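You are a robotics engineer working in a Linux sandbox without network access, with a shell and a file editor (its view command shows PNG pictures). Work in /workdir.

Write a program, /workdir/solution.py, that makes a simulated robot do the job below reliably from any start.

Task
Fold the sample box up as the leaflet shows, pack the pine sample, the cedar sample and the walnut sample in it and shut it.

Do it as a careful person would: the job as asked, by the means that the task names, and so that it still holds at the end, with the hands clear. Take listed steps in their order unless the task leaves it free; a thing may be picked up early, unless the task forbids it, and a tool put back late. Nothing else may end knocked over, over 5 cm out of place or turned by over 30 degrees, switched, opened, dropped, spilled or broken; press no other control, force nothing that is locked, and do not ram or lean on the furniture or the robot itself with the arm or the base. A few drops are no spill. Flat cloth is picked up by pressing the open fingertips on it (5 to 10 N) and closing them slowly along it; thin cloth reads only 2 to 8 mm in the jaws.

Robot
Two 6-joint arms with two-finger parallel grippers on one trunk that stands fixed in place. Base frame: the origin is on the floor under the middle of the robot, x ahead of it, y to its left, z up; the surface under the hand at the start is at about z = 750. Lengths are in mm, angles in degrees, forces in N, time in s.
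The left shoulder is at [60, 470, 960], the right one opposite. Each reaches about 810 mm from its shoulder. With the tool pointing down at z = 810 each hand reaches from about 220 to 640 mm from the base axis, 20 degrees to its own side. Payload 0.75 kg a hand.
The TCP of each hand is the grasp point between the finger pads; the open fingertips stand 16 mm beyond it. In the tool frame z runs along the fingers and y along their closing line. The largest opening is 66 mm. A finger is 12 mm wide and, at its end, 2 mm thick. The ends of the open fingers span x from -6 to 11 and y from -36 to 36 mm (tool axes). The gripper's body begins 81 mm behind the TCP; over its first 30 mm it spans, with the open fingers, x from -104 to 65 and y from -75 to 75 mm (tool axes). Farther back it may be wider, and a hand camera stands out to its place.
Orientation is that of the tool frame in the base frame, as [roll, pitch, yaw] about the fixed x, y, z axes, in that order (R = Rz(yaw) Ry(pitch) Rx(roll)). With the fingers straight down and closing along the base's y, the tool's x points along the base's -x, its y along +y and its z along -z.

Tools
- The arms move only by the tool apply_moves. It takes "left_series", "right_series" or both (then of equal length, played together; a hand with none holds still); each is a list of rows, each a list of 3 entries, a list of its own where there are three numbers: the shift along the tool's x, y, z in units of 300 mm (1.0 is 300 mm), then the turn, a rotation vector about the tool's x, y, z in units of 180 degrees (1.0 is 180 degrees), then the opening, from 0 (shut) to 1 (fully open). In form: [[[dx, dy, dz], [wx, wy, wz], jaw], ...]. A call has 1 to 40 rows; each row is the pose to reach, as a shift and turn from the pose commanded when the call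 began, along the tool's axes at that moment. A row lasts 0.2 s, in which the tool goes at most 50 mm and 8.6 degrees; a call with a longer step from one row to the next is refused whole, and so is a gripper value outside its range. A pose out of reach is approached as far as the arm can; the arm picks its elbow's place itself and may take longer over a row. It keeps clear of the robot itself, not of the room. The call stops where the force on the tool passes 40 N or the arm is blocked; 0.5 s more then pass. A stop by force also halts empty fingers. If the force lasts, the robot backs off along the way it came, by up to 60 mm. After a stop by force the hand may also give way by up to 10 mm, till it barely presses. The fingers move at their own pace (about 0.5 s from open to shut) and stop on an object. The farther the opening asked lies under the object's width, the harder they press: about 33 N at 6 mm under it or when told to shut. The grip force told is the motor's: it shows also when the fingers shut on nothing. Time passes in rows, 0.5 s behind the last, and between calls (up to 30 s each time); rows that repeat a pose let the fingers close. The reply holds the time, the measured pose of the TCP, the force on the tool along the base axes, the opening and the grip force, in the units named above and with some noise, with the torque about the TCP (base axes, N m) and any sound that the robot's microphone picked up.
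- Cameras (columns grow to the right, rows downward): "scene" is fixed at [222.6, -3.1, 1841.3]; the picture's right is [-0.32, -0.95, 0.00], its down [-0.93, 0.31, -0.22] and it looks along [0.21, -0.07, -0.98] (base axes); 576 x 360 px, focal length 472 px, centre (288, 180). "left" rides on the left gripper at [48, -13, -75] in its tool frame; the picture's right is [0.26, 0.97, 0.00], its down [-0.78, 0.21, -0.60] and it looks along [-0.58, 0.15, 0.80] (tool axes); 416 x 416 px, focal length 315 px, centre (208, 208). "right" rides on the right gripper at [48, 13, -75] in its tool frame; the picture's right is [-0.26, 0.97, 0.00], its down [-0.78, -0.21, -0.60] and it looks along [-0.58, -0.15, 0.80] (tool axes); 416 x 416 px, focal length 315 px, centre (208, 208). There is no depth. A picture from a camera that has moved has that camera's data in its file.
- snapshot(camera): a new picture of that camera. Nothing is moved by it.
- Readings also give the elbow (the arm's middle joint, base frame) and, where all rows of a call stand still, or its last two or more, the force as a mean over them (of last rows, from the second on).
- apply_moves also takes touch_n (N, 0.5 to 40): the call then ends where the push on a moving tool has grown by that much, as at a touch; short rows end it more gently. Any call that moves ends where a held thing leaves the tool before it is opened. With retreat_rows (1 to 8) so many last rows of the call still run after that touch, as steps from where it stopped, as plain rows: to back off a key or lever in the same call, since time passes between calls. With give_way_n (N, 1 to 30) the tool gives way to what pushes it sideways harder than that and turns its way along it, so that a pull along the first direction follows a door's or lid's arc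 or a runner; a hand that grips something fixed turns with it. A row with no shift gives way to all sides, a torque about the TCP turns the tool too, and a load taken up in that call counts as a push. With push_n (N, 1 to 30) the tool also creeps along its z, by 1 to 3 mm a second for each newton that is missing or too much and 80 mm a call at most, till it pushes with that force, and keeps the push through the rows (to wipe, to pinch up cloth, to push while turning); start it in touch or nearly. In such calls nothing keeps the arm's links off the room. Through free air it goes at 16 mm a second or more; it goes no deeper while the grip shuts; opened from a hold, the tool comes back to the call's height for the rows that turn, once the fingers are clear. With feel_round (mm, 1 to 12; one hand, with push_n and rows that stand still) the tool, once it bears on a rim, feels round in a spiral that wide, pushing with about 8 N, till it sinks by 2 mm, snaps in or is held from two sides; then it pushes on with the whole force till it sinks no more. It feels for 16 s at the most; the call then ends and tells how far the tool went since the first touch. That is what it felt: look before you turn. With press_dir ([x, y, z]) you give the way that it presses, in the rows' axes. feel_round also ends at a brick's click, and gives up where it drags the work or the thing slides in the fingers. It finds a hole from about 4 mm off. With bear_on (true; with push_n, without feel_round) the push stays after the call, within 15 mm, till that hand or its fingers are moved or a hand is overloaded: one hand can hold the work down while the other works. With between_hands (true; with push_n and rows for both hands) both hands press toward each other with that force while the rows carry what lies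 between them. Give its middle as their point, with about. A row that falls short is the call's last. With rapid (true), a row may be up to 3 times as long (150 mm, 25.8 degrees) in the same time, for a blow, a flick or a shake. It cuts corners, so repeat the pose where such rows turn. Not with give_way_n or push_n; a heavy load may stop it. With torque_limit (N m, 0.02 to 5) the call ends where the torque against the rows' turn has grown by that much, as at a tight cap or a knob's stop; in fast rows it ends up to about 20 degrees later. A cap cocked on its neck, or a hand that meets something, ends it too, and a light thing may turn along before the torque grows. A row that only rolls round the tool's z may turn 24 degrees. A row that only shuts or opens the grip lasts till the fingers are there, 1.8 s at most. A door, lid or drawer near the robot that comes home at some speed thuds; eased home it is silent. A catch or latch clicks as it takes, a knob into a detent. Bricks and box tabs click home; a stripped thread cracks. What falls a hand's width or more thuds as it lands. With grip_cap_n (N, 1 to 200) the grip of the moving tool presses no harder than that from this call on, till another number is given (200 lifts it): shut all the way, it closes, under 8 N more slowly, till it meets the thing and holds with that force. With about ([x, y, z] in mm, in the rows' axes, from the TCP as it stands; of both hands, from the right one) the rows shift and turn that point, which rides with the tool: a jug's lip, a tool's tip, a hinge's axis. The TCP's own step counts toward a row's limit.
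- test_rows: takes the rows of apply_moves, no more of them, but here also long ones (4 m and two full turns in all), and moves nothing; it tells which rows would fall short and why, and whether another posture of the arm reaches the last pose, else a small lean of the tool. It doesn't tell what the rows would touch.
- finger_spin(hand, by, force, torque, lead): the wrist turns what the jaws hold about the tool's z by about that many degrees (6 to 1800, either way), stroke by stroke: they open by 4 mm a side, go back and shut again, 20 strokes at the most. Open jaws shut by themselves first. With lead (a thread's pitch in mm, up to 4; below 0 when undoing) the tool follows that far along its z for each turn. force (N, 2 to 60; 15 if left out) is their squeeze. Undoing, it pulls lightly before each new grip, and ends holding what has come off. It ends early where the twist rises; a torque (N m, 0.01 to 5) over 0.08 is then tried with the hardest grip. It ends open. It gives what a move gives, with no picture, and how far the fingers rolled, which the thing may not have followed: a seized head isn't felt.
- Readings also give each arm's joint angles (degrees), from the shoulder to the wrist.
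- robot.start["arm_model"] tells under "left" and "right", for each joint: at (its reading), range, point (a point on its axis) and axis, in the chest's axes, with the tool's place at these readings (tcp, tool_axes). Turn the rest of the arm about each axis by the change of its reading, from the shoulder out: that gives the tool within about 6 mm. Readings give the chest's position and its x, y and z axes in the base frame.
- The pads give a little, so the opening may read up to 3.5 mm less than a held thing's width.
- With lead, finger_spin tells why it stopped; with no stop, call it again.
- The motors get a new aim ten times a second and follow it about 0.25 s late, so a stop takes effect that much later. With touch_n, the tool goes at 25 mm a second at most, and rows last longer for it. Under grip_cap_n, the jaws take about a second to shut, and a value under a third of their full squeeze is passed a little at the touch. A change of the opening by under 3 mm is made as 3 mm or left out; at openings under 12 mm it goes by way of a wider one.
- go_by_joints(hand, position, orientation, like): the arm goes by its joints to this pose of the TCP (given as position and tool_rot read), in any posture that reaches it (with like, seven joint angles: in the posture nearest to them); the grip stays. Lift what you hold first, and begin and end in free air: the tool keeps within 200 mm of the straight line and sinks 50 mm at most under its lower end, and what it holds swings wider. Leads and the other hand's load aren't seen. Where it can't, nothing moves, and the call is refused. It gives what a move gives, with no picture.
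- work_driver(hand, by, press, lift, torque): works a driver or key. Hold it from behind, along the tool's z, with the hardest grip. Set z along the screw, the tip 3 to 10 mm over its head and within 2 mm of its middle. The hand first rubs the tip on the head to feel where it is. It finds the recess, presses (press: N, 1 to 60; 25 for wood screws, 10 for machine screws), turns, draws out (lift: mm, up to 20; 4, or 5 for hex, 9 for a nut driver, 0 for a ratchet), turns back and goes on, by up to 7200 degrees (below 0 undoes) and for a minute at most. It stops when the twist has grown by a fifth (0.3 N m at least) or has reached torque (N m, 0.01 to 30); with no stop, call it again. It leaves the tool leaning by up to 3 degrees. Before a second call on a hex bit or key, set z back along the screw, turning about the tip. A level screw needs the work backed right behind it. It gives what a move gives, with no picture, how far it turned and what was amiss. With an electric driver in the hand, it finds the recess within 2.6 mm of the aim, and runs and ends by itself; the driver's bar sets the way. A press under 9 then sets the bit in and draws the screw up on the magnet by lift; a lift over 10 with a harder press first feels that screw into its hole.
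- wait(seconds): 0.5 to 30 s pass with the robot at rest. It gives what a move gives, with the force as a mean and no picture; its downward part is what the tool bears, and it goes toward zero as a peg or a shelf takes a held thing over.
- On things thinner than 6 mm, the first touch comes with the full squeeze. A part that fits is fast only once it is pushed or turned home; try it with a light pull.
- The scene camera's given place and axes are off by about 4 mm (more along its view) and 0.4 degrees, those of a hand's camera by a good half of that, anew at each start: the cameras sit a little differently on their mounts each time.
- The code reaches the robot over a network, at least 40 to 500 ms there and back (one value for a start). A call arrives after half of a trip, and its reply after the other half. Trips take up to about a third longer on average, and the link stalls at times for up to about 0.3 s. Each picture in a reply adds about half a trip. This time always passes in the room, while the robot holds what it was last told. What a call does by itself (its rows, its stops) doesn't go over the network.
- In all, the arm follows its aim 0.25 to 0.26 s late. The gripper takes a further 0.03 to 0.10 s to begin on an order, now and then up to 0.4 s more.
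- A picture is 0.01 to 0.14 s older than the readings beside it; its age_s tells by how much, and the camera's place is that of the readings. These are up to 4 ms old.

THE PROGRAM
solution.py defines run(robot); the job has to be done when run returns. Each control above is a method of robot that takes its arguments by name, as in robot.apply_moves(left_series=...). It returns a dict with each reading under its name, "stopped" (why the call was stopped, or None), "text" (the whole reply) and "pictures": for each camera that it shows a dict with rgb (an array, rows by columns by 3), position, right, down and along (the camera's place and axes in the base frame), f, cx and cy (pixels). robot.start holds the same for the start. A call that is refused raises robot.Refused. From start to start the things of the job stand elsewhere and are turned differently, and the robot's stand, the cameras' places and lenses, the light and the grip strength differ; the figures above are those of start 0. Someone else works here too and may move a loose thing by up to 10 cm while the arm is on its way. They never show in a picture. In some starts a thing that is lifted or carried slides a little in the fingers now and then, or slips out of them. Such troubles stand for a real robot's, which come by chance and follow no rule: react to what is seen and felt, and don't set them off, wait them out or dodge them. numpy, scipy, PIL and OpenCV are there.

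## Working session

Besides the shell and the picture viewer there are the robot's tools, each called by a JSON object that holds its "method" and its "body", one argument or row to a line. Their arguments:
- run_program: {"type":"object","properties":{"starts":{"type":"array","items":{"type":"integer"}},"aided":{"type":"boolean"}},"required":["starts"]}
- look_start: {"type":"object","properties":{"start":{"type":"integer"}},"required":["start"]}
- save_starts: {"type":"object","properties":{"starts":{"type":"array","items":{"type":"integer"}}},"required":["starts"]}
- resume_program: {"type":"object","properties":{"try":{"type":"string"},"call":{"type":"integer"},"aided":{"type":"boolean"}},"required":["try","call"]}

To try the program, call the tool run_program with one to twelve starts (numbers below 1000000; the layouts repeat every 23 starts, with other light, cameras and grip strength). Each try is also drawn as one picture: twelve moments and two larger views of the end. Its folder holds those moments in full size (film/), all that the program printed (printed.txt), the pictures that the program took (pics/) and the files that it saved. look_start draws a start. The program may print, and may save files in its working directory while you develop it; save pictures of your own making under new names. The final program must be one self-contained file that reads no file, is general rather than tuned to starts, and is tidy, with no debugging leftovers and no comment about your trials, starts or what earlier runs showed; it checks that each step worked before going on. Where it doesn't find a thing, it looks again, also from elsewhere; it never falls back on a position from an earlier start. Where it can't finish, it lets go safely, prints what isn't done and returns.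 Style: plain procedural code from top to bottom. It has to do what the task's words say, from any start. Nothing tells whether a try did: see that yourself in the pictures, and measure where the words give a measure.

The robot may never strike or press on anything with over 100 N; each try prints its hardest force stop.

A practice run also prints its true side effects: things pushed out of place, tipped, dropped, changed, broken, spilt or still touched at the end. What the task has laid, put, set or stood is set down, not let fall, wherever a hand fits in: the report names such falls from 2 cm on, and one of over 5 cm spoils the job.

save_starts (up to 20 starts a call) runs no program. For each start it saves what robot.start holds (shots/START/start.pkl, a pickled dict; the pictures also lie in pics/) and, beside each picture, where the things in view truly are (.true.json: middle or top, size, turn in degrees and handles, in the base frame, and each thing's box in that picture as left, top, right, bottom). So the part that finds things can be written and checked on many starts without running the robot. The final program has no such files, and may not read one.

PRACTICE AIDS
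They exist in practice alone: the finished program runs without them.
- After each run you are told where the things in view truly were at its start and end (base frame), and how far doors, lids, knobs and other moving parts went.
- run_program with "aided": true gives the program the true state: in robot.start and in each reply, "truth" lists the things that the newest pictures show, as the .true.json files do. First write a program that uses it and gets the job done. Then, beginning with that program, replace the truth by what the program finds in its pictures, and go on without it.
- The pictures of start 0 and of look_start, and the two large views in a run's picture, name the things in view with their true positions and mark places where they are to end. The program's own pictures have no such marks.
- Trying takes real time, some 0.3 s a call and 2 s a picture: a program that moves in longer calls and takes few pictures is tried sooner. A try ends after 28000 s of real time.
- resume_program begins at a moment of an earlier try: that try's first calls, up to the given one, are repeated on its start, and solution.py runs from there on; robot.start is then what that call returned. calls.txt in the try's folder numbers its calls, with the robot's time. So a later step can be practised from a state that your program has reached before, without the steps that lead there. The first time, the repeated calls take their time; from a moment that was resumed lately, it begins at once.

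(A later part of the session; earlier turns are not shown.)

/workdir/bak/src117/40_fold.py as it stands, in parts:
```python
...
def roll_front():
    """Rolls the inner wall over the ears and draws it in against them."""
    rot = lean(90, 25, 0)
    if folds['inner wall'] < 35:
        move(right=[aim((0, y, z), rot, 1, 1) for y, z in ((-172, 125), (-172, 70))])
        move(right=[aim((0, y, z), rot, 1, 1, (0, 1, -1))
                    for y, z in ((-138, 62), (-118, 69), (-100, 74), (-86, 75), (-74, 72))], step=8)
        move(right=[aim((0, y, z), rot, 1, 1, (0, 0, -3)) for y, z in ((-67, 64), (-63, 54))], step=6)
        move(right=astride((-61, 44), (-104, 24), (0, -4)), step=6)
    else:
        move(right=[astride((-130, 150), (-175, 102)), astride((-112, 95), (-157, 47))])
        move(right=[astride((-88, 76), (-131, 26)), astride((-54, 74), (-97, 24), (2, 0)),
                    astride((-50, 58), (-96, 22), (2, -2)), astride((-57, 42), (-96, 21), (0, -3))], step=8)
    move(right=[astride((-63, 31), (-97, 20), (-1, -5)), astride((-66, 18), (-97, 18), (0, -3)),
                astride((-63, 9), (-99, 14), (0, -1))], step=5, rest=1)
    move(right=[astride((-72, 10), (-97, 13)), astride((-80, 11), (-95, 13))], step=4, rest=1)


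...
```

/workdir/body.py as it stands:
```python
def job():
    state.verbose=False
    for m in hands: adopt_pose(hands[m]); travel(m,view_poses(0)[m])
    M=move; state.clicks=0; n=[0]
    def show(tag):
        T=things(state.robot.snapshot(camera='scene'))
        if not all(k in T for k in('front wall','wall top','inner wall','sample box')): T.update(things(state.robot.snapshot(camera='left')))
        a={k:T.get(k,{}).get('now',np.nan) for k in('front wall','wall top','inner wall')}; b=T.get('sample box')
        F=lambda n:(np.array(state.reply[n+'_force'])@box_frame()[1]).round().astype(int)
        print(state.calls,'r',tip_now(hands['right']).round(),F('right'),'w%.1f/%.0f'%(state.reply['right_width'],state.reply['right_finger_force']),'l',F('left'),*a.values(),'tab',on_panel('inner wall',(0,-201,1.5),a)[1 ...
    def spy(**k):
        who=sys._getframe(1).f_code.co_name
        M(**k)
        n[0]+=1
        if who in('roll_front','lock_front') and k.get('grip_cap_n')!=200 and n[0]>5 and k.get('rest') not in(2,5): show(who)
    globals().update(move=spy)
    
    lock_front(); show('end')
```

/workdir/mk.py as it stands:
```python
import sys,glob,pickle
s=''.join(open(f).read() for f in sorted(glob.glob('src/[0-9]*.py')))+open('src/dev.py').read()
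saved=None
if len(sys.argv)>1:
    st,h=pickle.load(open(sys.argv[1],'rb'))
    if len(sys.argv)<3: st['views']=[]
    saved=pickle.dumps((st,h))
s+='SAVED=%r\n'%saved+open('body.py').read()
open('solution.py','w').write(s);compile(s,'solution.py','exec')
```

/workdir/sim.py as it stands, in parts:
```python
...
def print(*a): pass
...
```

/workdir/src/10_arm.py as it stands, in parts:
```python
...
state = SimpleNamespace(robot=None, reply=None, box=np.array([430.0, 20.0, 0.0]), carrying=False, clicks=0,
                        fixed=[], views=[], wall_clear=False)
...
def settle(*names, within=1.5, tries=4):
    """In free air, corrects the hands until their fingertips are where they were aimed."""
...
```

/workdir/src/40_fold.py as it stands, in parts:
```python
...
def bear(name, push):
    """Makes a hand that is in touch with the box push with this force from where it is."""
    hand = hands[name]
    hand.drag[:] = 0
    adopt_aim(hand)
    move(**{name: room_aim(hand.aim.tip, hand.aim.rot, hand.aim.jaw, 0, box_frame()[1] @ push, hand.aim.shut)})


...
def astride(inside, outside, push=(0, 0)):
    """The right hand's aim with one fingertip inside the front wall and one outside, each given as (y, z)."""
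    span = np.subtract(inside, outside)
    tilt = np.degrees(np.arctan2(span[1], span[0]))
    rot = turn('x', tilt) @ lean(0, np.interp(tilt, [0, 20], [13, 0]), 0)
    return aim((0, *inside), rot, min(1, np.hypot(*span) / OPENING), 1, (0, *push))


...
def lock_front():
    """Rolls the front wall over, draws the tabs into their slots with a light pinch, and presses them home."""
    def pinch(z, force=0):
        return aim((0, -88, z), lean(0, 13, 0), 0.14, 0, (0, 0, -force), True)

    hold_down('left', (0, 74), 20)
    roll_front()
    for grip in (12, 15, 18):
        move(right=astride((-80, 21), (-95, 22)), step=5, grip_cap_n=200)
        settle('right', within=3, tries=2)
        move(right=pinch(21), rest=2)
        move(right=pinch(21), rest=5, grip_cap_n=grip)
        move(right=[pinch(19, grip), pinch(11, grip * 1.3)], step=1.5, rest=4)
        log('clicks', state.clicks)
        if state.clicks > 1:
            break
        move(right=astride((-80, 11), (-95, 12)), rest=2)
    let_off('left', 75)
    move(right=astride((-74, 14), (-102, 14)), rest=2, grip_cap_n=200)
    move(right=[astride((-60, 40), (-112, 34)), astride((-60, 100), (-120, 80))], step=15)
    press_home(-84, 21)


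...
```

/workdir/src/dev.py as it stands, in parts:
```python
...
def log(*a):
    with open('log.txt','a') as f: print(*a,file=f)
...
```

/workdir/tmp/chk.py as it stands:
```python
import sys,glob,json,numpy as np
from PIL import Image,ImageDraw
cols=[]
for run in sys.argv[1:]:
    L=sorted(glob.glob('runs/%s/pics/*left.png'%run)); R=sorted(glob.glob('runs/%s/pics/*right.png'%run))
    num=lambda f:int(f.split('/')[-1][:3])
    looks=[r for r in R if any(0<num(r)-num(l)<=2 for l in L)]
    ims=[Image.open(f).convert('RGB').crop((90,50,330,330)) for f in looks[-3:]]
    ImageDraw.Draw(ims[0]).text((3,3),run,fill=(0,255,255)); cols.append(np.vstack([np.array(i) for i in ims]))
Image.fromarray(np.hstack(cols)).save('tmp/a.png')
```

View /workdir/tmp/a.png

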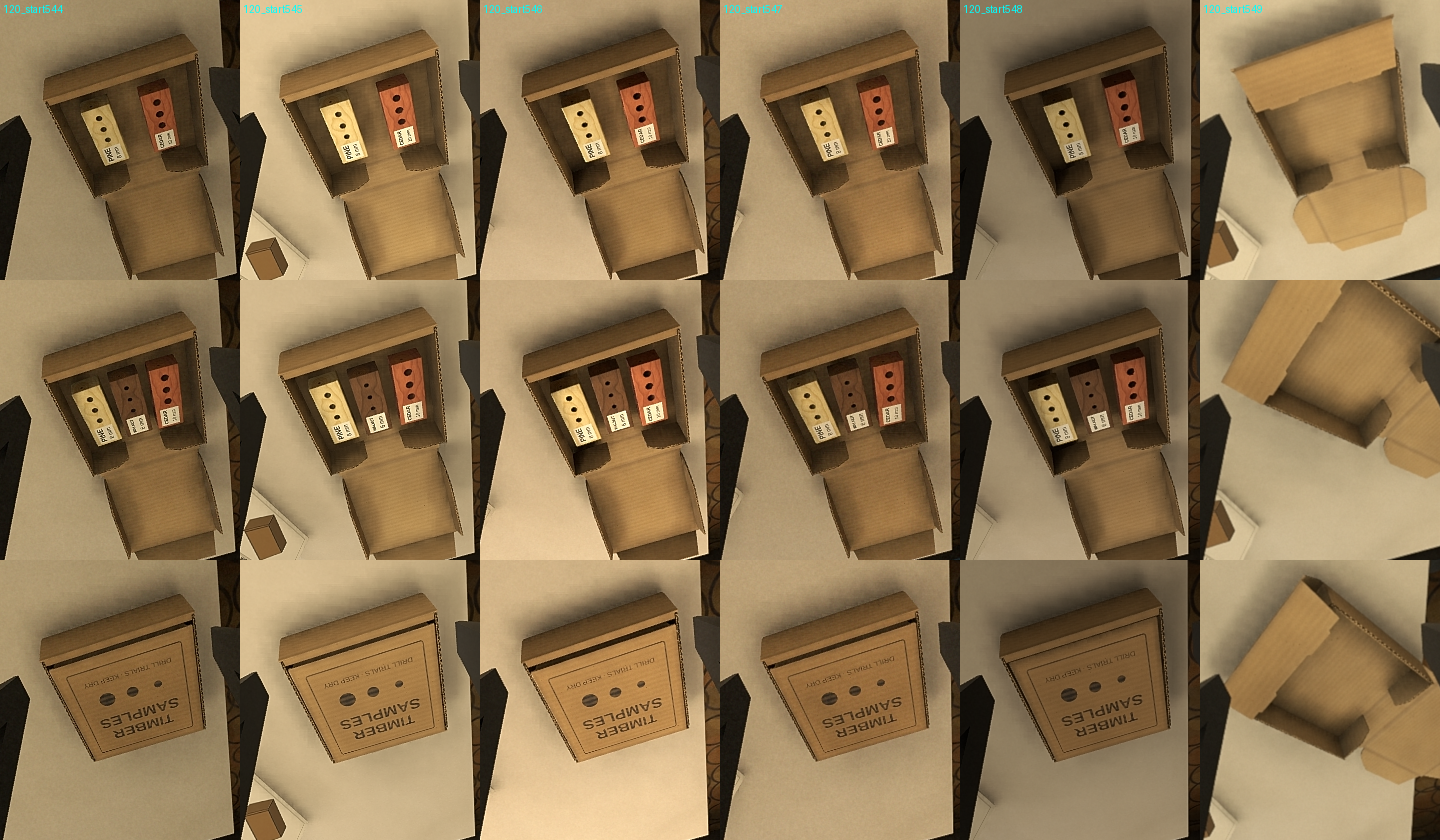

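```bash
cd /workdir; cat runs/122_start549/printed.txt | head -40; echo; cat runs/123_start549/printed.txt | head -40
```

```text
[413.8  79.5   0.8] {'fs': 89, 'ns': 85, 'ffe': 95, 'nfe': 89, 'fbe': 90, 'nbe': 93, 'fw': 0, 'iw': 12, 'bw': 0, 'l': 0, 'f': 0, 'nw': 0}
186 r [  -1. -203.   56.] [1 1 4] w66.0/0 l [-1 -2 17] 48.0 4.3 30.2 tab [-136.6   96. ] box [ 5.2 -3.5  0.2] c 0
188 r [   1. -107.   57.] [-10 -13   3] w65.5/0 l [ 0 -2 17] 90.7 11.4 44.7 tab [-46.3  87.5] box [ 5.2 -3.5  0.2] c 0
190 r [  3. -96.  43.] [ -7 -11   8] w66.0/0 l [ 0 -2 17] 90.8 37.2 60.3 tab [-35.6  50.6] box [ 6.2 -3.5  0.2] c 0
192 r [  3. -85.  36.] [-7 -8  6] w47.7/1 l [ 1 -2 17] 90.7 53.9 64.9 tab [-40.4  31.2] box [ 6.2 -3.5  0.2] c 0
194 r [ -1. -77.  15.] [-11 -17   3] w36.8/2 l [ 0 -1 17] 89.2 83.8 65.3 tab [-58.3   9.6] box [ 5.2 -3.5  0.2] c 0
197 r [  1. -87.  15.] [ 6  8 -2] w13.7/7 l [ 7 -5 16] 90.3 68.8 106.5 tab [-80.8   3.7] box [ 7.2 -2.5  1.2] c 0
202 r [ -1. -88.  17.] [10 16  0] w8.5/16 l [ 3 -3 17] 90.0 68.6 111.4 tab [-85.1   3.6] box [ 7.2 -1.5  1.2] c 0
204 r [ -1. -88.  18.] [10 17 -2] w8.5/16 l [ 4 -2 18] 90.1 68.2 111.8 tab [-85.1   3.7] box [ 7.2 -1.5  1.2] c 0
206 r [ -2. -88.  15.] [ 2  4 22] w8.5/17 l [ 3 -3 17] 89.8 77.5 102.9 tab [-85.1   2.6] box [ 6.2 -2.5  1.2] c 0
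208 r [  4. -88.  13.] [-4 -6  2] w14.5/0 l [ 2 -2 17] 89.6 76.9 102.1 tab [-83.9   2.7] box [ 6.2 -2.5  1.2] c 0
211 r [  2. -88.  21.] [10 15  0] w8.2/32 l [ 3 -3 18] 89.8 73.8 106.5 tab [-85.1   3. ] box [ 6.2 -2.5  1.2] c 0
213 r [  2. -88.  21.] [ 9 14  0] w8.5/17 l [ 2 -3 18] 89.8 73.5 106.7 tab [-85.1   3.1] box [ 6.2 -2.5  1.2] c 0
215 r [  2. -88.  15.] [-4 -8 25] w9.0/17 l [ 2 -2 18] 89.6 80.2 100.2 tab [-85.1   2.3] box [ 6.2 -1.5  1.2] c 2
219 r [ -0. -92.  85.] [ 9 11 -3] w60.8/0 l [ 1 -2 -5] 89.6 79.0 100.1 tab [-83.9   2.5] box [ 7.2 -0.5  1.2] c 2
227 r [ -3. -87.  92.] [  2   4 -11] w0.0/25 l [1 0 0] 89.5 82.9 96.2 tab [-83.8   2. ] box [ 6.2 -0.5  1.2] c 2

188 r [  4. -96.  43.] [ -7 -10   7] w66.0/0 l [ 0 -2 18] 90.7 36.4 60.8 tab [-35.7  51. ] box [ 5.2 -3.5  0.2] c 0
190 r [  3. -84.  35.] [-7 -9  6] w47.7/0 l [ 0 -1 16] 90.6 50.8 68.4 tab [-40.9  31.3] box [ 5.2 -3.5  0.2] c 0
192 r [ -1. -84.  14.] [ -8 -11   5] w21.3/2 l [ 2 -2 17] 88.7 71.8 93.7 tab [-72.1   5.3] box [ 5.2 -3.5  0.2] c 0
194 r [ -1. -87.  15.] [-10 -17   2] w15.3/5 l [ 0 -1 18] 90.2 70.1 103.0 tab [-78.8   3.8] box [ 5.2 -3.5  0.2] c 0
200 r [ -1. -89.   4.] [-2 -4 17] w8.8/10 l [ 4 -4 19] 90.1 67.6 112.4 tab [-85.1   3.7] box [ 6.2 -3.5  0.2] c 0
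208 r [ -1. -88.  15.] [ 2  4 24] w8.5/15 l [ 3 -2 19] 90.2 64.8 115.0 tab [-85.1   4. ] box [ 7.2 -2.5  1.2] c 0
#215 458s spy | l* [-3 78 4] e[-0.5 1.1 -0.8] F[1 -2 18] 19 w0.0/25 | r [-2 -89 15] e[-2.3 -0.5 4. ] F[-11 -12 31] 35 w8.4/20 HIGH FORCE
216 r [ -2. -89.  15.] [-11 -12  31] w8.4/20 l [ 1 -2 18] 90.3 63.3 116.5 tab [-85.1   4.2] box [ 6.2 -2.5  0.2] c 0
#217 459s spy | l* [-3 78 5] e[-0.6 1.1 0.1] F[1 0 4] 4 w0.0/26 | r [-5 -82 5] e[-4.6 -2.1 -6.4] F[5 10 3] 12 w17.8/0 stopped in row 2 (right hand): the force on the tool passed its limit at 40 N (the readings are from after the stop); the commanded pose is now the me
FAILED 217 ['job', 'lock_front', 'spy', 'move', 'send'] Trouble('a move was stopped: stopped in row 2 (right hand): the force on the tool passed its limit at 40 N (the readings
```

```bash
cd /workdir && cp bak/src117/40_fold.py src/40_fold.py && cat ed.py && python3 - <<'E'
from ed import *
import inspect
s=open('src/40_fold.py').read()
a="""                astride((-63, 9), (-99, 14), (0, -1))], step=5, rest=1)
"""
assert s.count(a)==1
s=s.replace(a,a+"    settle('right', within=2.5, tries=2)\n")
a="""        log('clicks', state.clicks)
"""
assert s.count(a)==1
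s=s.replace(a,"        bear('right', (0, 0, 0))\n"+a)
open('src/40_fold.py','w').write(s)
b=open('body.py').read()
b=b.replace("who in('roll_front','lock_front')","who in('roll_front','lock_front','settle','bear')").replace("n[0]>5","n[0]>6")
open('body.py','w').write(b)
E
python3 mk.py runs/120_start549/state_179.pkl; grep -n -i "stop" runs/120_start550/calls.txt | cut -c1-250 | head; cat runs/120_start550/printed.txt; python3 tmp/chk.py 120_start550 120_start551 120_start552 120_start553 120_start554 120_start555
```

```text
def sub(f,a,b):
    f='/workdir/src/'+f; s=open(f).read(); assert s.count(a)==1,(f,s.count(a),a); open(f,'w').write(s.replace(a,b))
def cut(f,a,b,new=''):
    f='/workdir/src/'+f; s=open(f).read(); i=s.index(a); j=s.index(b,i) if b else len(s); open(f,'w').write(s[:i]+new+s[j:])
locking the front wall: a move was stopped: stopped in row 2 (right hand): the force on the tool passed its limit at 40 N (the readings are from after the stop); the commanded pose is now the measured one
The box is folded, packed and shut.
```

{"method": "resume_program", "body": {
  "try": "120_start549",
  "call": 179,
  "aided": true
}}

```text
start 549: the program ran to its end; ended at 482 s after 57 calls; force stops 0; side effects: none; picture: runs/124_start549/film.png
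truly, at the start (base frame, mm): sample box middle [392.0, 28.0, 751.0], turned 5.0 degrees; pine sample middle [394.0, -252.0, 763.0], turned -98.0 degrees; sample box inside top [391.0, 30.0, 753.0], turned 5.0 degrees; cedar sample middle [494.0, -246.0, 763.0], turned -91.0 degrees; walnut sample middle [588.0, -267.0, 763.0], turned -116.0 degrees; sample box left side middle [280.0, 18.0, 751.0], turned to 0.0 degrees (shut 90.0, open 0.0); sample box inner wall middle [408.0, -145.0, 751.0], turned to -0.0 degrees (shut 90.0, open 0.0); sample box left back ear middle [269.0, 134.0, 751.0], turned to 0.0 degrees (shut 90.0, open 0.0); sample box left front ear middle [291.0, -99.0, 751.0], turned to -0.0 degrees (shut 90.0, open 0.0); sample box wall top middle [405.0, -117.0, 751.0], turned to -0.0 degrees (shut 90.0, open 0.0); sample box back wall middle [381.0, 145.0, 751.0], turned to -0.0 degrees (shut 90.0, open 0.0); sample box front wall middle [402.0, -88.0, 751.0], turned to -0.0 degrees (shut 90.0, open 0.0); sample box right side middle [503.0, 39.0, 751.0], turned to 0.0 degrees (shut 90.0, open 0.0); sample box right front ear middle [514.0, -78.0, 751.0], turned to -0.0 degrees (shut 90.0, open 0.0); sample box left lid wing middle [269.0, 251.0, 751.0], turned to 0.0 degrees (shut 90.0, open 0.0); sample box right back ear middle [492.0, 155.0, 751.0], turned to 0.0 degrees (shut 90.0, open 0.0)
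truly, at the end (base frame, mm): sample box middle [417.0, 75.0, 752.0], turned 1.0 degrees; pine sample middle [394.0, -252.0, 763.0], turned -98.0 degrees; sample box inside top [417.0, 76.0, 753.0], turned 1.0 degrees; cedar sample middle [494.0, -246.0, 763.0], turned -91.0 degrees; walnut sample middle [588.0, -267.0, 763.0], turned -116.0 degrees; sample box wall top middle [418.0, -14.0, 803.0], turned to 82.3 degrees (shut 90.0, open 0.0); sample box inner wall middle [418.0, -10.0, 778.0], turned to 96.8 degrees (shut 90.0, open 0.0); sample box front wall middle [418.0, -17.0, 777.0], turned to 89.5 degrees (shut 90.0, open 0.0); sample box left back ear middle [357.0, 160.0, 778.0], turned to 93.9 degrees (shut 90.0, open 0.0); sample box right back ear middle [474.0, 163.0, 778.0], turned to 91.4 degrees (shut 90.0, open 0.0); sample box left front ear middle [360.0, -14.0, 778.0], turned to 89.6 degrees (shut 90.0, open 0.0); sample box right front ear middle [476.0, -13.0, 777.0], turned to 89.6 degrees (shut 90.0, open 0.0); sample box back wall middle [415.0, 192.0, 752.0], turned to -0.2 degrees (shut 90.0, open 0.0); sample box left side middle [330.0, 74.0, 777.0], turned to 88.8 degrees (shut 90.0, open 0.0); sample box right side middle [504.0, 76.0, 777.0], turned to 89.0 degrees (shut 90.0, open 0.0); sample box lid middle [414.0, 304.0, 751.0], turned to 0.2 degrees (shut 90.0, open 0.0)
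truly, parts that move: sample box left side turns from 90 (shut) to 0 (open) degrees: 0 at the start, 0 to 89 on the way, 88.8 at the end; sample box inner wall turns from 90 (shut) to 0 (open) degrees: -0 at the start, -0 to 111 on the way, 96.8 at the end; sample box left back ear turns from 90 (shut) to 0 (open) degrees: 0 at the start, 0 to 94 on the way, 93.9 at the end; sample box left front ear turns from 90 (shut) to 0 (open) degrees: -0 at the start, -0 to 96.3 on the way, 89.6 at the end; sample box wall top turns from 90 (shut) to 0 (open) degrees: -0 at the start, -0 to 85 on the way, 82.3 at the end; sample box back wall turns from 90 (shut) to 0 (open) degrees: -0 at the start, -0.4 to 4.3 on the way, -0.2 at the end; sample box front wall turns from 90 (shut) to 0 (open) degrees: -0 at the start, -0 to 90.8 on the way, 89.5 at the end; sample box right side turns from 90 (shut) to 0 (open) degrees: 0 at the start, 0 to 89.4 on the way, 89 at the end
189 r [  3. -84.  36.] [-7 -8  6] w47.7/1 l [ 2 -2 17] 90.7 52.9 65.6 tab [-40.4  31.6] box [ 6.2 -3.5  0.2] c 0
191 r [ -2. -77.  16.] [-10 -15   4] w36.8/2 l [ 0 -1 16] 89.9 83.4 65.8 tab [-58.3   9.2] box [ 6.2 -3.5  0.2] c 0
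193 r [ -1. -78.  13.] [3 5 4] w36.8/2 l [ 2 -1 17] 88.4 84.8 65.2 tab [-59.1   9.5] box [ 6.2 -3.5  0.2] c 0
195 r [ -2. -81.   8.] [4 8 2] w36.4/1 l [ 1 -2 17] 88.0 85.0 66.9 tab [-60.6   8.9] box [ 6.2 -3.5  0.2] c 0
197 r [ -2. -87.  11.] [ 3  7 -4] w15.4/6 l [ 1 -1 18] 89.4 71.1 102.7 tab [-79.4   3.8] box [ 6.2 -3.5  0.2] c 0
201 r [ -2. -87.  19.] [ 9 17 -6] w14.4/2 l [ 6 -6 18] 89.4 70.9 103.0 tab [-79.5   3.8] box [ 6.2 -3.5  0.2] c 0
203 r [ -2. -86.  23.] [-1  1 -6] w14.2/1 l [ 5 -4 18] 89.4 70.9 103.0 tab [-79.5   3.8] box [ 6.2 -3.5  0.2] c 0
207 r [ -5. -90.   9.] [-2  1 19] w8.5/14 l [ 5 -5 17] 90.0 73.9 106.3 tab [-85.1   3. ] box [ 3.2 -3.5 -0.8] c 0
209 r [ -5. -90.  10.] [2 2 0] w8.5/14 l [ 4 -4 18] 89.9 75.0 105.3 tab [-85.1   2.9] box [ 3.2 -3.5 -0.8] c 0
213 r [  3. -88.  23.] [ 6  7 -4] w14.5/0 l [ 3 -4 18] 89.7 74.4 104.5 tab [-83.9   3. ] box [ 3.2 -3.5 -0.8] c 0
215 r [ -3. -89.  18.] [10 16 -4] w14.5/0 l [ 3 -4 18] 89.7 74.4 104.5 tab [-83.9   3. ] box [ 3.2 -3.5 -0.8] c 0
219 r [ -2. -89.  10.] [-3 -4 22] w8.8/15 l [ 2 -4 18] 89.7 80.1 100.3 tab [-85.1   2.3] box [ 4.2 -3.5  0.2] c 0
221 r [ -2. -89.   9.] [ 8 12  0] w8.5/14 l [ 2 -3 20] 89.6 80.1 100.3 tab [-85.1   2.3] box [ 4.2 -3.5  0.2] c 2
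225 r [ -1. -91.  87.] [ 8 11 -2] w60.8/0 l [ 1 -1 -5] 89.5 79.2 99.9 tab [-83.9   2.5] box [ 3.2 -3.5  0.2] c 2
228 r [ -1. -85.  62.] [ 8 12 -2] w0.0/23 l [ 1  0 -4] 89.5 79.2 99.9 tab [-83.9   2.5] box [ 3.2 -3.5  0.2] c 2
230 r [ -0. -84.  65.] [ 0  0 -4] w0.0/23 l [ 2  0 -3] 89.5 79.2 99.9 tab [-83.9   2.5] box [ 3.2 -3.5  0.2] c 2
233 r [ -1. -86.  56.] [-3 -4 18] w0.0/24 l [ 2 -1 -3] 89.5 80.3 98.8 tab [-83.9   2.3] box [ 3.2 -4.5  0.2] c 2
236 r [ -4. -91.  93.] [ 0  1 -9] w0.0/23 l [ 2  0 -3] 89.5 82.3 96.8 tab [-83.9   2.1] box [ 3.2 -4.5  0.2] c 2
```

View /workdir/tmp/a.png

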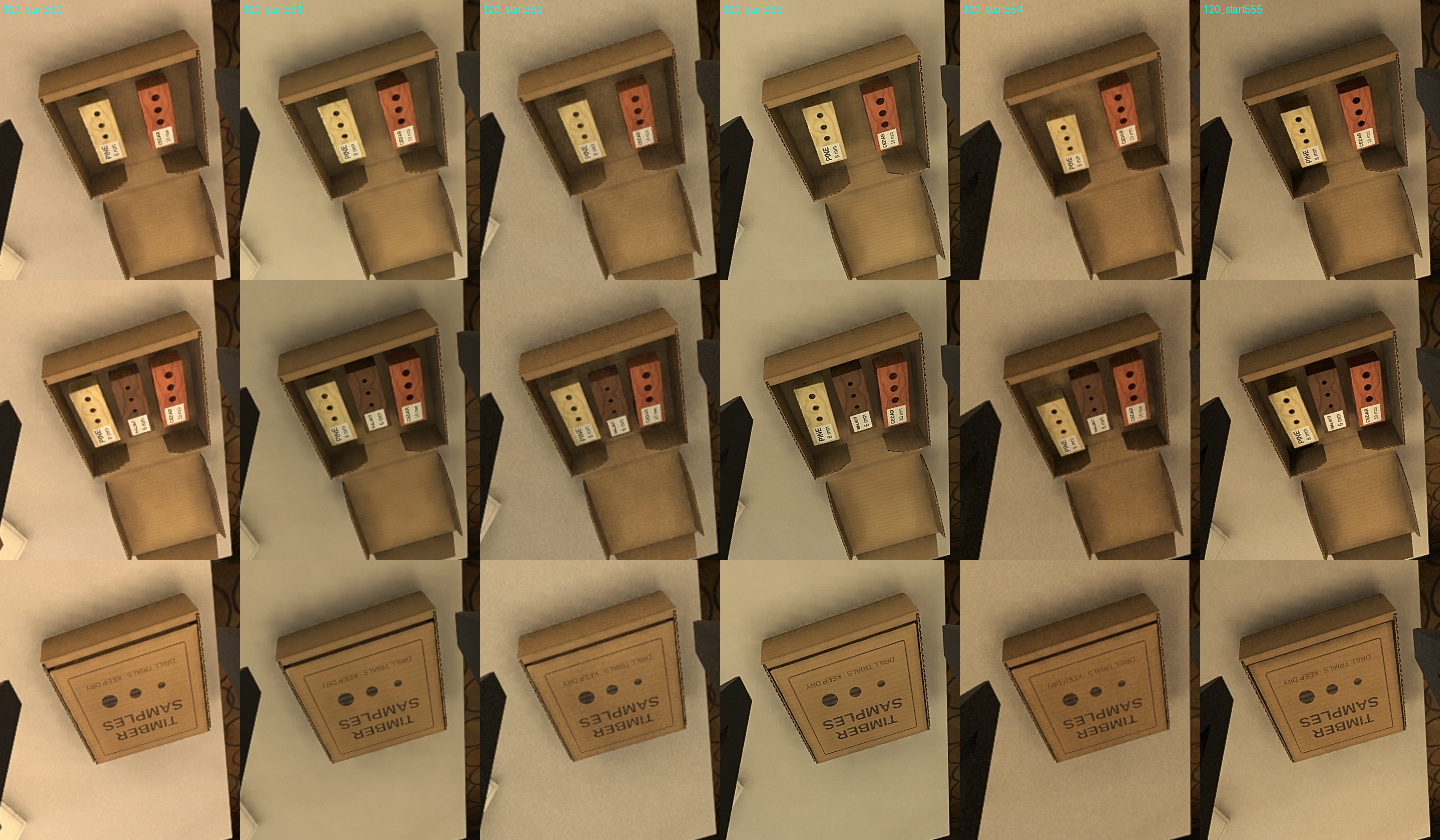

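```bash
cd /workdir && sed -n 195,215p runs/120_start549/calls.txt | cut -c1-260; for r in runs/118_start5* runs/119_start5* runs/120_start5*; do echo -n "$r "; grep -o "grip_cap_n[^,}]*" $r/calls.txt | tr '\n' ' ' | sed 's/grip_cap_n//g' | cut -c1-150; echo; done
```

```text
195 432.3 s apply_moves
196 433.7 s apply_moves
197 435.2 s apply_moves
198 437.2 s apply_moves
199 440.6 s apply_moves
200 443.2 s apply_moves
201 444.5 s apply_moves
202 445.5 s apply_moves
203 446.9 s apply_moves
204 449.0 s apply_moves
205 452.4 s apply_moves
206 453.6 s apply_moves
207 455.0 s apply_moves
208 457.9 s apply_moves
209 459.3 s apply_moves
210 462.1 s apply_moves
211 465.3 s apply_moves
212 466.4 s go_by_joints
213 467.5 s go_by_joints
214 467.8 s snapshot
215 468.3 s snapshot
runs/118_start526 
runs/118_start527 
runs/118_start528 
runs/118_start529 
runs/118_start530 
runs/118_start531 
runs/119_start532 
runs/119_start533 
runs/119_start534 
runs/119_start535 
runs/119_start536 
runs/119_start537 
runs/119_start538 
runs/119_start539 
runs/119_start540 
runs/119_start541 
runs/119_start542 
runs/119_start543 
runs/120_start544 
runs/120_start545 
runs/120_start546 
runs/120_start547 
runs/120_start548 
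runs/120_start549 
runs/120_start550 
runs/120_start551 
runs/120_start552 
runs/120_start553 
runs/120_start554 
runs/120_start555 
```

```bash
cd /workdir && cat > tmp/cnt.py <<'E'
import sys,re
for r in sys.argv[1:]:
    L=[l.split() for l in open(r+'/calls.txt') if re.match(r'\d+ ',l)]
    L=[(int(l[0]),float(l[1]),l[3]) for l in L]
    w=[i for i in range(1,len(L)) if L[i][2]=='wait' and 4.9<L[i][1]-L[i-1][1]<6.6]
    if not w: print(r,'none'); continue
    i=w[0]
    while L[i][2]!='snapshot': i+=1
    j=i
    while L[j][2]!='wait' and j<len(L)-1: j+=1
    seg=[(L[k][2][0],round(L[k][1]-L[k-1][1],1)) for k in range(i,j)]
    k=max(n for n,s in enumerate(seg) if s[0] in'sg')
    print(r[5:],L[i+k][0],len(seg)-k-1,' '.join('%.1f'%s[1] for s in seg[k+8:]))
E
python3 tmp/cnt.py runs/118_start5* runs/119_start5* runs/120_start5*
```

```text
118_start526 183 33 2.6 2.4 0.8 1.0 0.8 1.1 1.8 2.9 1.6 1.0 1.2 1.7 3.2 2.3 1.0 0.7 1.2 1.8 3.1 2.2 1.8 1.7 3.4 0.8 1.2 1.3
118_start527 186 22 2.9 2.9 1.1 1.3 1.1 1.1 1.5 2.1 3.3 2.6 1.9 2.2 3.7 1.6 1.5
118_start528 180 23 3.4 3.1 1.9 1.3 1.2 1.5 2.1 3.3 2.5 1.9 2.1 3.8 1.0 1.2 1.5 1.5
118_start529 193 22 2.6 2.5 1.5 0.8 0.7 1.2 1.8 3.0 2.2 1.6 1.7 3.5 0.7 1.2 1.2
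118_start530 181 25 3.4 2.3 1.3 1.1 1.0 1.1 1.5 2.0 3.3 2.5 1.9 2.1 3.7 1.2 1.0 1.1 1.5 1.6
118_start531 193 25 3.3 2.2 1.1 1.0 0.9 1.4 1.9 3.2 2.4 1.8 2.0 3.6 0.9 1.0 1.0 0.9 1.4 1.3
119_start532 179 23 2.7 2.1 1.0 1.2 1.8 3.0 2.2 1.6 2.0 3.4 0.8 0.8 1.0 0.8 1.2 1.2
119_start533 190 21 2.6 2.1 1.0 0.8 0.8 1.1 2.1 3.0 2.2 1.6 1.8 3.5 1.2 1.2
119_start534 185 24 2.7 2.7 1.9 1.0 1.3 2.0 3.1 2.3 1.8 1.9 3.6 0.9 0.9 1.1 0.9 1.3 1.4
119_start535 195 24 3.3 2.0 1.1 1.4 1.3 1.9 3.0 2.3 1.7 1.8 3.5 1.0 0.9 0.8 0.9 1.2 1.3
119_start536 177 23 2.6 2.5 1.2 1.2 1.8 2.9 2.2 1.6 1.8 3.4 0.8 0.8 0.8 0.7 1.2 1.2
119_start537 174 24 2.7 2.4 0.9 1.1 0.9 1.3 2.0 3.1 2.3 1.7 2.1 3.5 0.9 1.1 0.9 1.4 1.3
119_start538 185 22 3.4 2.2 1.3 1.0 1.1 1.4 2.1 3.2 2.7 1.9 2.1 3.7 1.1 1.4 1.5
119_start539 171 24 2.8 2.3 1.7 1.0 1.4 1.9 3.2 2.3 1.8 1.9 3.6 1.0 0.9 1.0 1.0 1.4 1.3
119_start540 192 23 2.7 2.2 1.5 1.8 0.9 0.8 1.2 1.9 3.1 2.2 1.7 1.9 3.4 0.9 1.2 1.4
119_start541 187 26 3.1 2.5 1.7 0.8 0.9 1.0 1.2 1.8 3.1 2.2 1.6 1.9 3.4 0.8 0.9 0.8 0.8 1.3 1.2
119_start542 204 22 2.6 2.5 1.0 0.8 1.2 1.8 3.0 2.2 1.6 1.9 3.4 0.8 0.8 1.2 1.2
119_start543 197 24 2.6 2.2 1.9 0.7 0.8 1.2 1.7 3.0 2.1 1.6 1.8 3.3 0.8 0.8 0.7 1.1 1.2
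120_start544 179 25 2.7 2.5 1.6 0.8 0.8 1.3 1.8 3.0 2.2 1.7 1.8 3.4 0.8 0.9 0.8 0.8 1.3 1.2
120_start545 178 28 2.7 2.0 1.1 0.9 0.9 1.2 1.9 3.1 1.7 1.0 1.3 1.9 3.2 2.3 1.9 1.8 3.5 0.8 0.9 1.3 1.2
120_start546 184 25 2.6 2.5 1.5 0.8 0.8 1.2 1.8 3.0 2.2 1.6 1.9 3.4 0.8 0.8 0.8 0.8 1.2 1.2
120_start547 184 24 2.6 2.0 1.1 0.9 0.8 0.8 1.2 1.8 3.0 2.2 1.6 1.8 3.4 0.8 0.8 1.2 1.2
120_start548 191 25 2.8 2.8 1.8 0.9 0.9 1.3 2.0 3.2 2.3 1.7 2.0 3.9 0.9 1.0 0.9 1.0 1.4 1.4
120_start549 358 35 1.8 1.0 1.5 1.6 2.0 3.3 2.3 1.3 1.1 1.5 2.0 3.4 2.6 1.2 1.5 2.1 3.4 2.5 2.4 2.0 2.1 3.6 1.0 1.1 1.1 1.1 1.4 1.5
120_start550 249 33 1.0 0.8 1.2 1.8 3.0 2.1 1.1 1.2 1.8 3.2 2.3 1.0 0.8 1.2 1.8 3.2 2.2 1.8 1.8 3.4 0.8 0.9 0.8 0.8 1.2 1.2
120_start551 190 25 2.6 2.3 0.7 1.0 0.8 1.1 1.8 3.0 2.2 1.5 1.9 3.4 0.8 0.7 0.8 0.8 1.1 1.2
120_start552 216 20 2.7 2.5 1.9 0.8 1.2 1.8 3.0 2.2 1.6 1.8 3.5 1.2 1.2
120_start553 176 26 3.3 2.9 1.0 1.4 0.9 1.1 1.3 2.0 3.2 2.4 1.8 2.0 3.6 1.0 1.0 1.0 1.0 1.4 1.4
120_start554 183 28 2.6 2.0 1.8 0.8 0.9 1.2 1.8 3.0 2.1 1.0 1.2 1.8 3.2 2.2 1.8 1.8 3.4 0.8 0.8 1.2 1.2
120_start555 185 23 2.6 2.3 1.2 0.8 0.8 1.2 1.9 3.0 2.2 1.6 1.8 3.5 0.9 0.8 1.2 1.2
```

```bash
cd /workdir; grep -n "def lock_front" -B32 -A45 bak/src073/40_fold.py; grep -n "TRAY_PLACE =" -A3 src/*.py; grep -n "def aside" -A8 src/*.py
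```

```text
179-
180-    rot = lean(90, 35, 0)
181-    move(right=[aim((0, -210, 7), rot, 0.7, -1), aim((0, -170, 8), rot, 0.7, -1), under(0, 55, 0.7)], step=10)
182-    move(right=under(0, 55, 0.3)); 
183-    move(right=under(0, 55, 0.045, shut=True), rest=2)
184-    check_grip('right')
185-    move(right=[under(a, min(55, 75 - a), 0.045, 4, True) for a in range(5, 46, 5)])
186-    move(right=under(45, 30, 0.6, 2), rest=1)
187-    move(right=[under(a, 30, 1, 2) for a in (55, 65, 75)] + [under(86, 30, 1, 1), under(88, 55, 1, 1)], step=8)
188-    pause(5)
189-    move(right=[under(70, 40, 1), aim((0, -135, 75), lean(90, 15, 0), 1, -1), aim((0, -135, 125), lean(90, 15, 0), 1, -1)], step=15)
190-    let_off('left')
191-
192-
193-def roll_front():
194-    """Rolls the inner wall over the ears and draws it in against them."""
195-    rot = lean(90, 25, 0)
196-    if folds['inner wall'] < 35:
197-        move(right=[aim((0, y, z), rot, 1, 1) for y, z in ((-172, 125), (-172, 70))])
198-        move(right=[aim((0, y, z), rot, 1, 1, (0, 1, -1))
199-                    for y, z in ((-138, 62), (-118, 69), (-100, 74), (-86, 75), (-74, 72))], step=8)
200-        move(right=[aim((0, y, z), rot, 1, 1, (0, 0, -3)) for y, z in ((-67, 64), (-63, 54))], step=6)
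201-        move(right=astride((-61, 44), (-104, 24), (0, -4)), step=6)
202-    else:
203-        move(right=[astride((-130, 150), (-175, 102)), astride((-112, 95), (-157, 47))])
204-        move(right=[astride((-88, 76), (-131, 26)), astride((-54, 74), (-97, 24), (2, 0)),
205-                    astride((-50, 58), (-96, 22), (2, -2)), astride((-57, 42), (-96, 21), (0, -3))], step=8)
206-    move(right=[astride((-63, 31), (-97, 20), (-1, -5)), astride((-66, 18), (-97, 18), (0, -3)),
207-                astride((-63, 9), (-99, 14), (0, -1))], step=5, rest=1)
208-    move(right=[astride((-72, 10), (-97, 13)), astride((-80, 11), (-95, 13))], step=4, rest=1)
209-
210-
211:def lock_front():
212-    """Rolls the front wall over, and slides a light pinch down on it till the tabs click into the floor."""
213-    def pinch(z, force=0, tilt=13):
214-        return aim((0, -88, z), lean(0, tilt, 0), 0.14, 0, (0, 0, -force), True)
215-
216-    hold_down('left', (0, 74), 20)
217-    roll_front()
218-    state.clicks = 0
219-    move(right=pinch(16), rest=2)
220-    move(right=pinch(16), rest=5, grip_cap_n=8)
221-    move(right=[pinch(14, 8), pinch(11, 10)], step=2, rest=2)
222-    log('clicks', state.clicks)
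223-    let_off('left', 75)
224-    if state.clicks < 2:
225-        top = aim((-72, -86, 54), lean(-5, 42, -90), push=(0, 0, -4))
226-        move(right=pinch(14, 2, 0))
227-        move(left=[aim((-70, 30, 80), lean(0, 28, -90)), aim((-74, -40, 68), top.rot), raised(top, 12)])
228-        settle('left')
229-        move(left=top, step=4)
230-        bear('left', (0, 0, -26))
231-        move(right=[pinch(12, 8, 0), pinch(9, 10, 0)], step=2, rest=4)
232-        let_off('left', 25)
233-        move(left=[aim((-74, -40, 80), top.rot), aim((-70, 30, 100), lean(0, 28, -90))])
234-    move(right=astride((-74, 14), (-102, 14)), rest=2, grip_cap_n=200)
235-    move(right=[astride((-60, 40), (-112, 34)), astride((-60, 100), (-120, 80))], step=15)
src/30_cal.py:97:TRAY_PLACE = np.array([416.0, 86, 0])
src/30_cal.py-98-WING_PLACES = {1: np.array([407.0, 60, 10]), -1: np.array([410.0, 35, -14])}
src/30_cal.py-99-PACK_PLACE = np.array([396.0, 40, 0])
src/30_cal.py-100-SLOTS = {'pine': 38, 'cedar': -38, 'walnut': 0}
src/30_cal.py:5:def aside(name):
src/30_cal.py-6-    sign = hands[name].sign
src/30_cal.py-7-    return room_aim([330, 400 * sign, 960], lean(0, 0, -20 * sign), 1.0)
src/30_cal.py-8-
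src/30_cal.py-9-
src/30_cal.py-10-def place_from(view, camera):
src/30_cal.py-11-    """Sets the box's place so that the view, which was matched from the given camera pose, agrees with the arm."""
src/30_cal.py-12-    seen = camera_of(view)
src/30_cal.py-13-    yaw = np.degrees(rotvec(seen[1] @ camera[1].T)[2])
```

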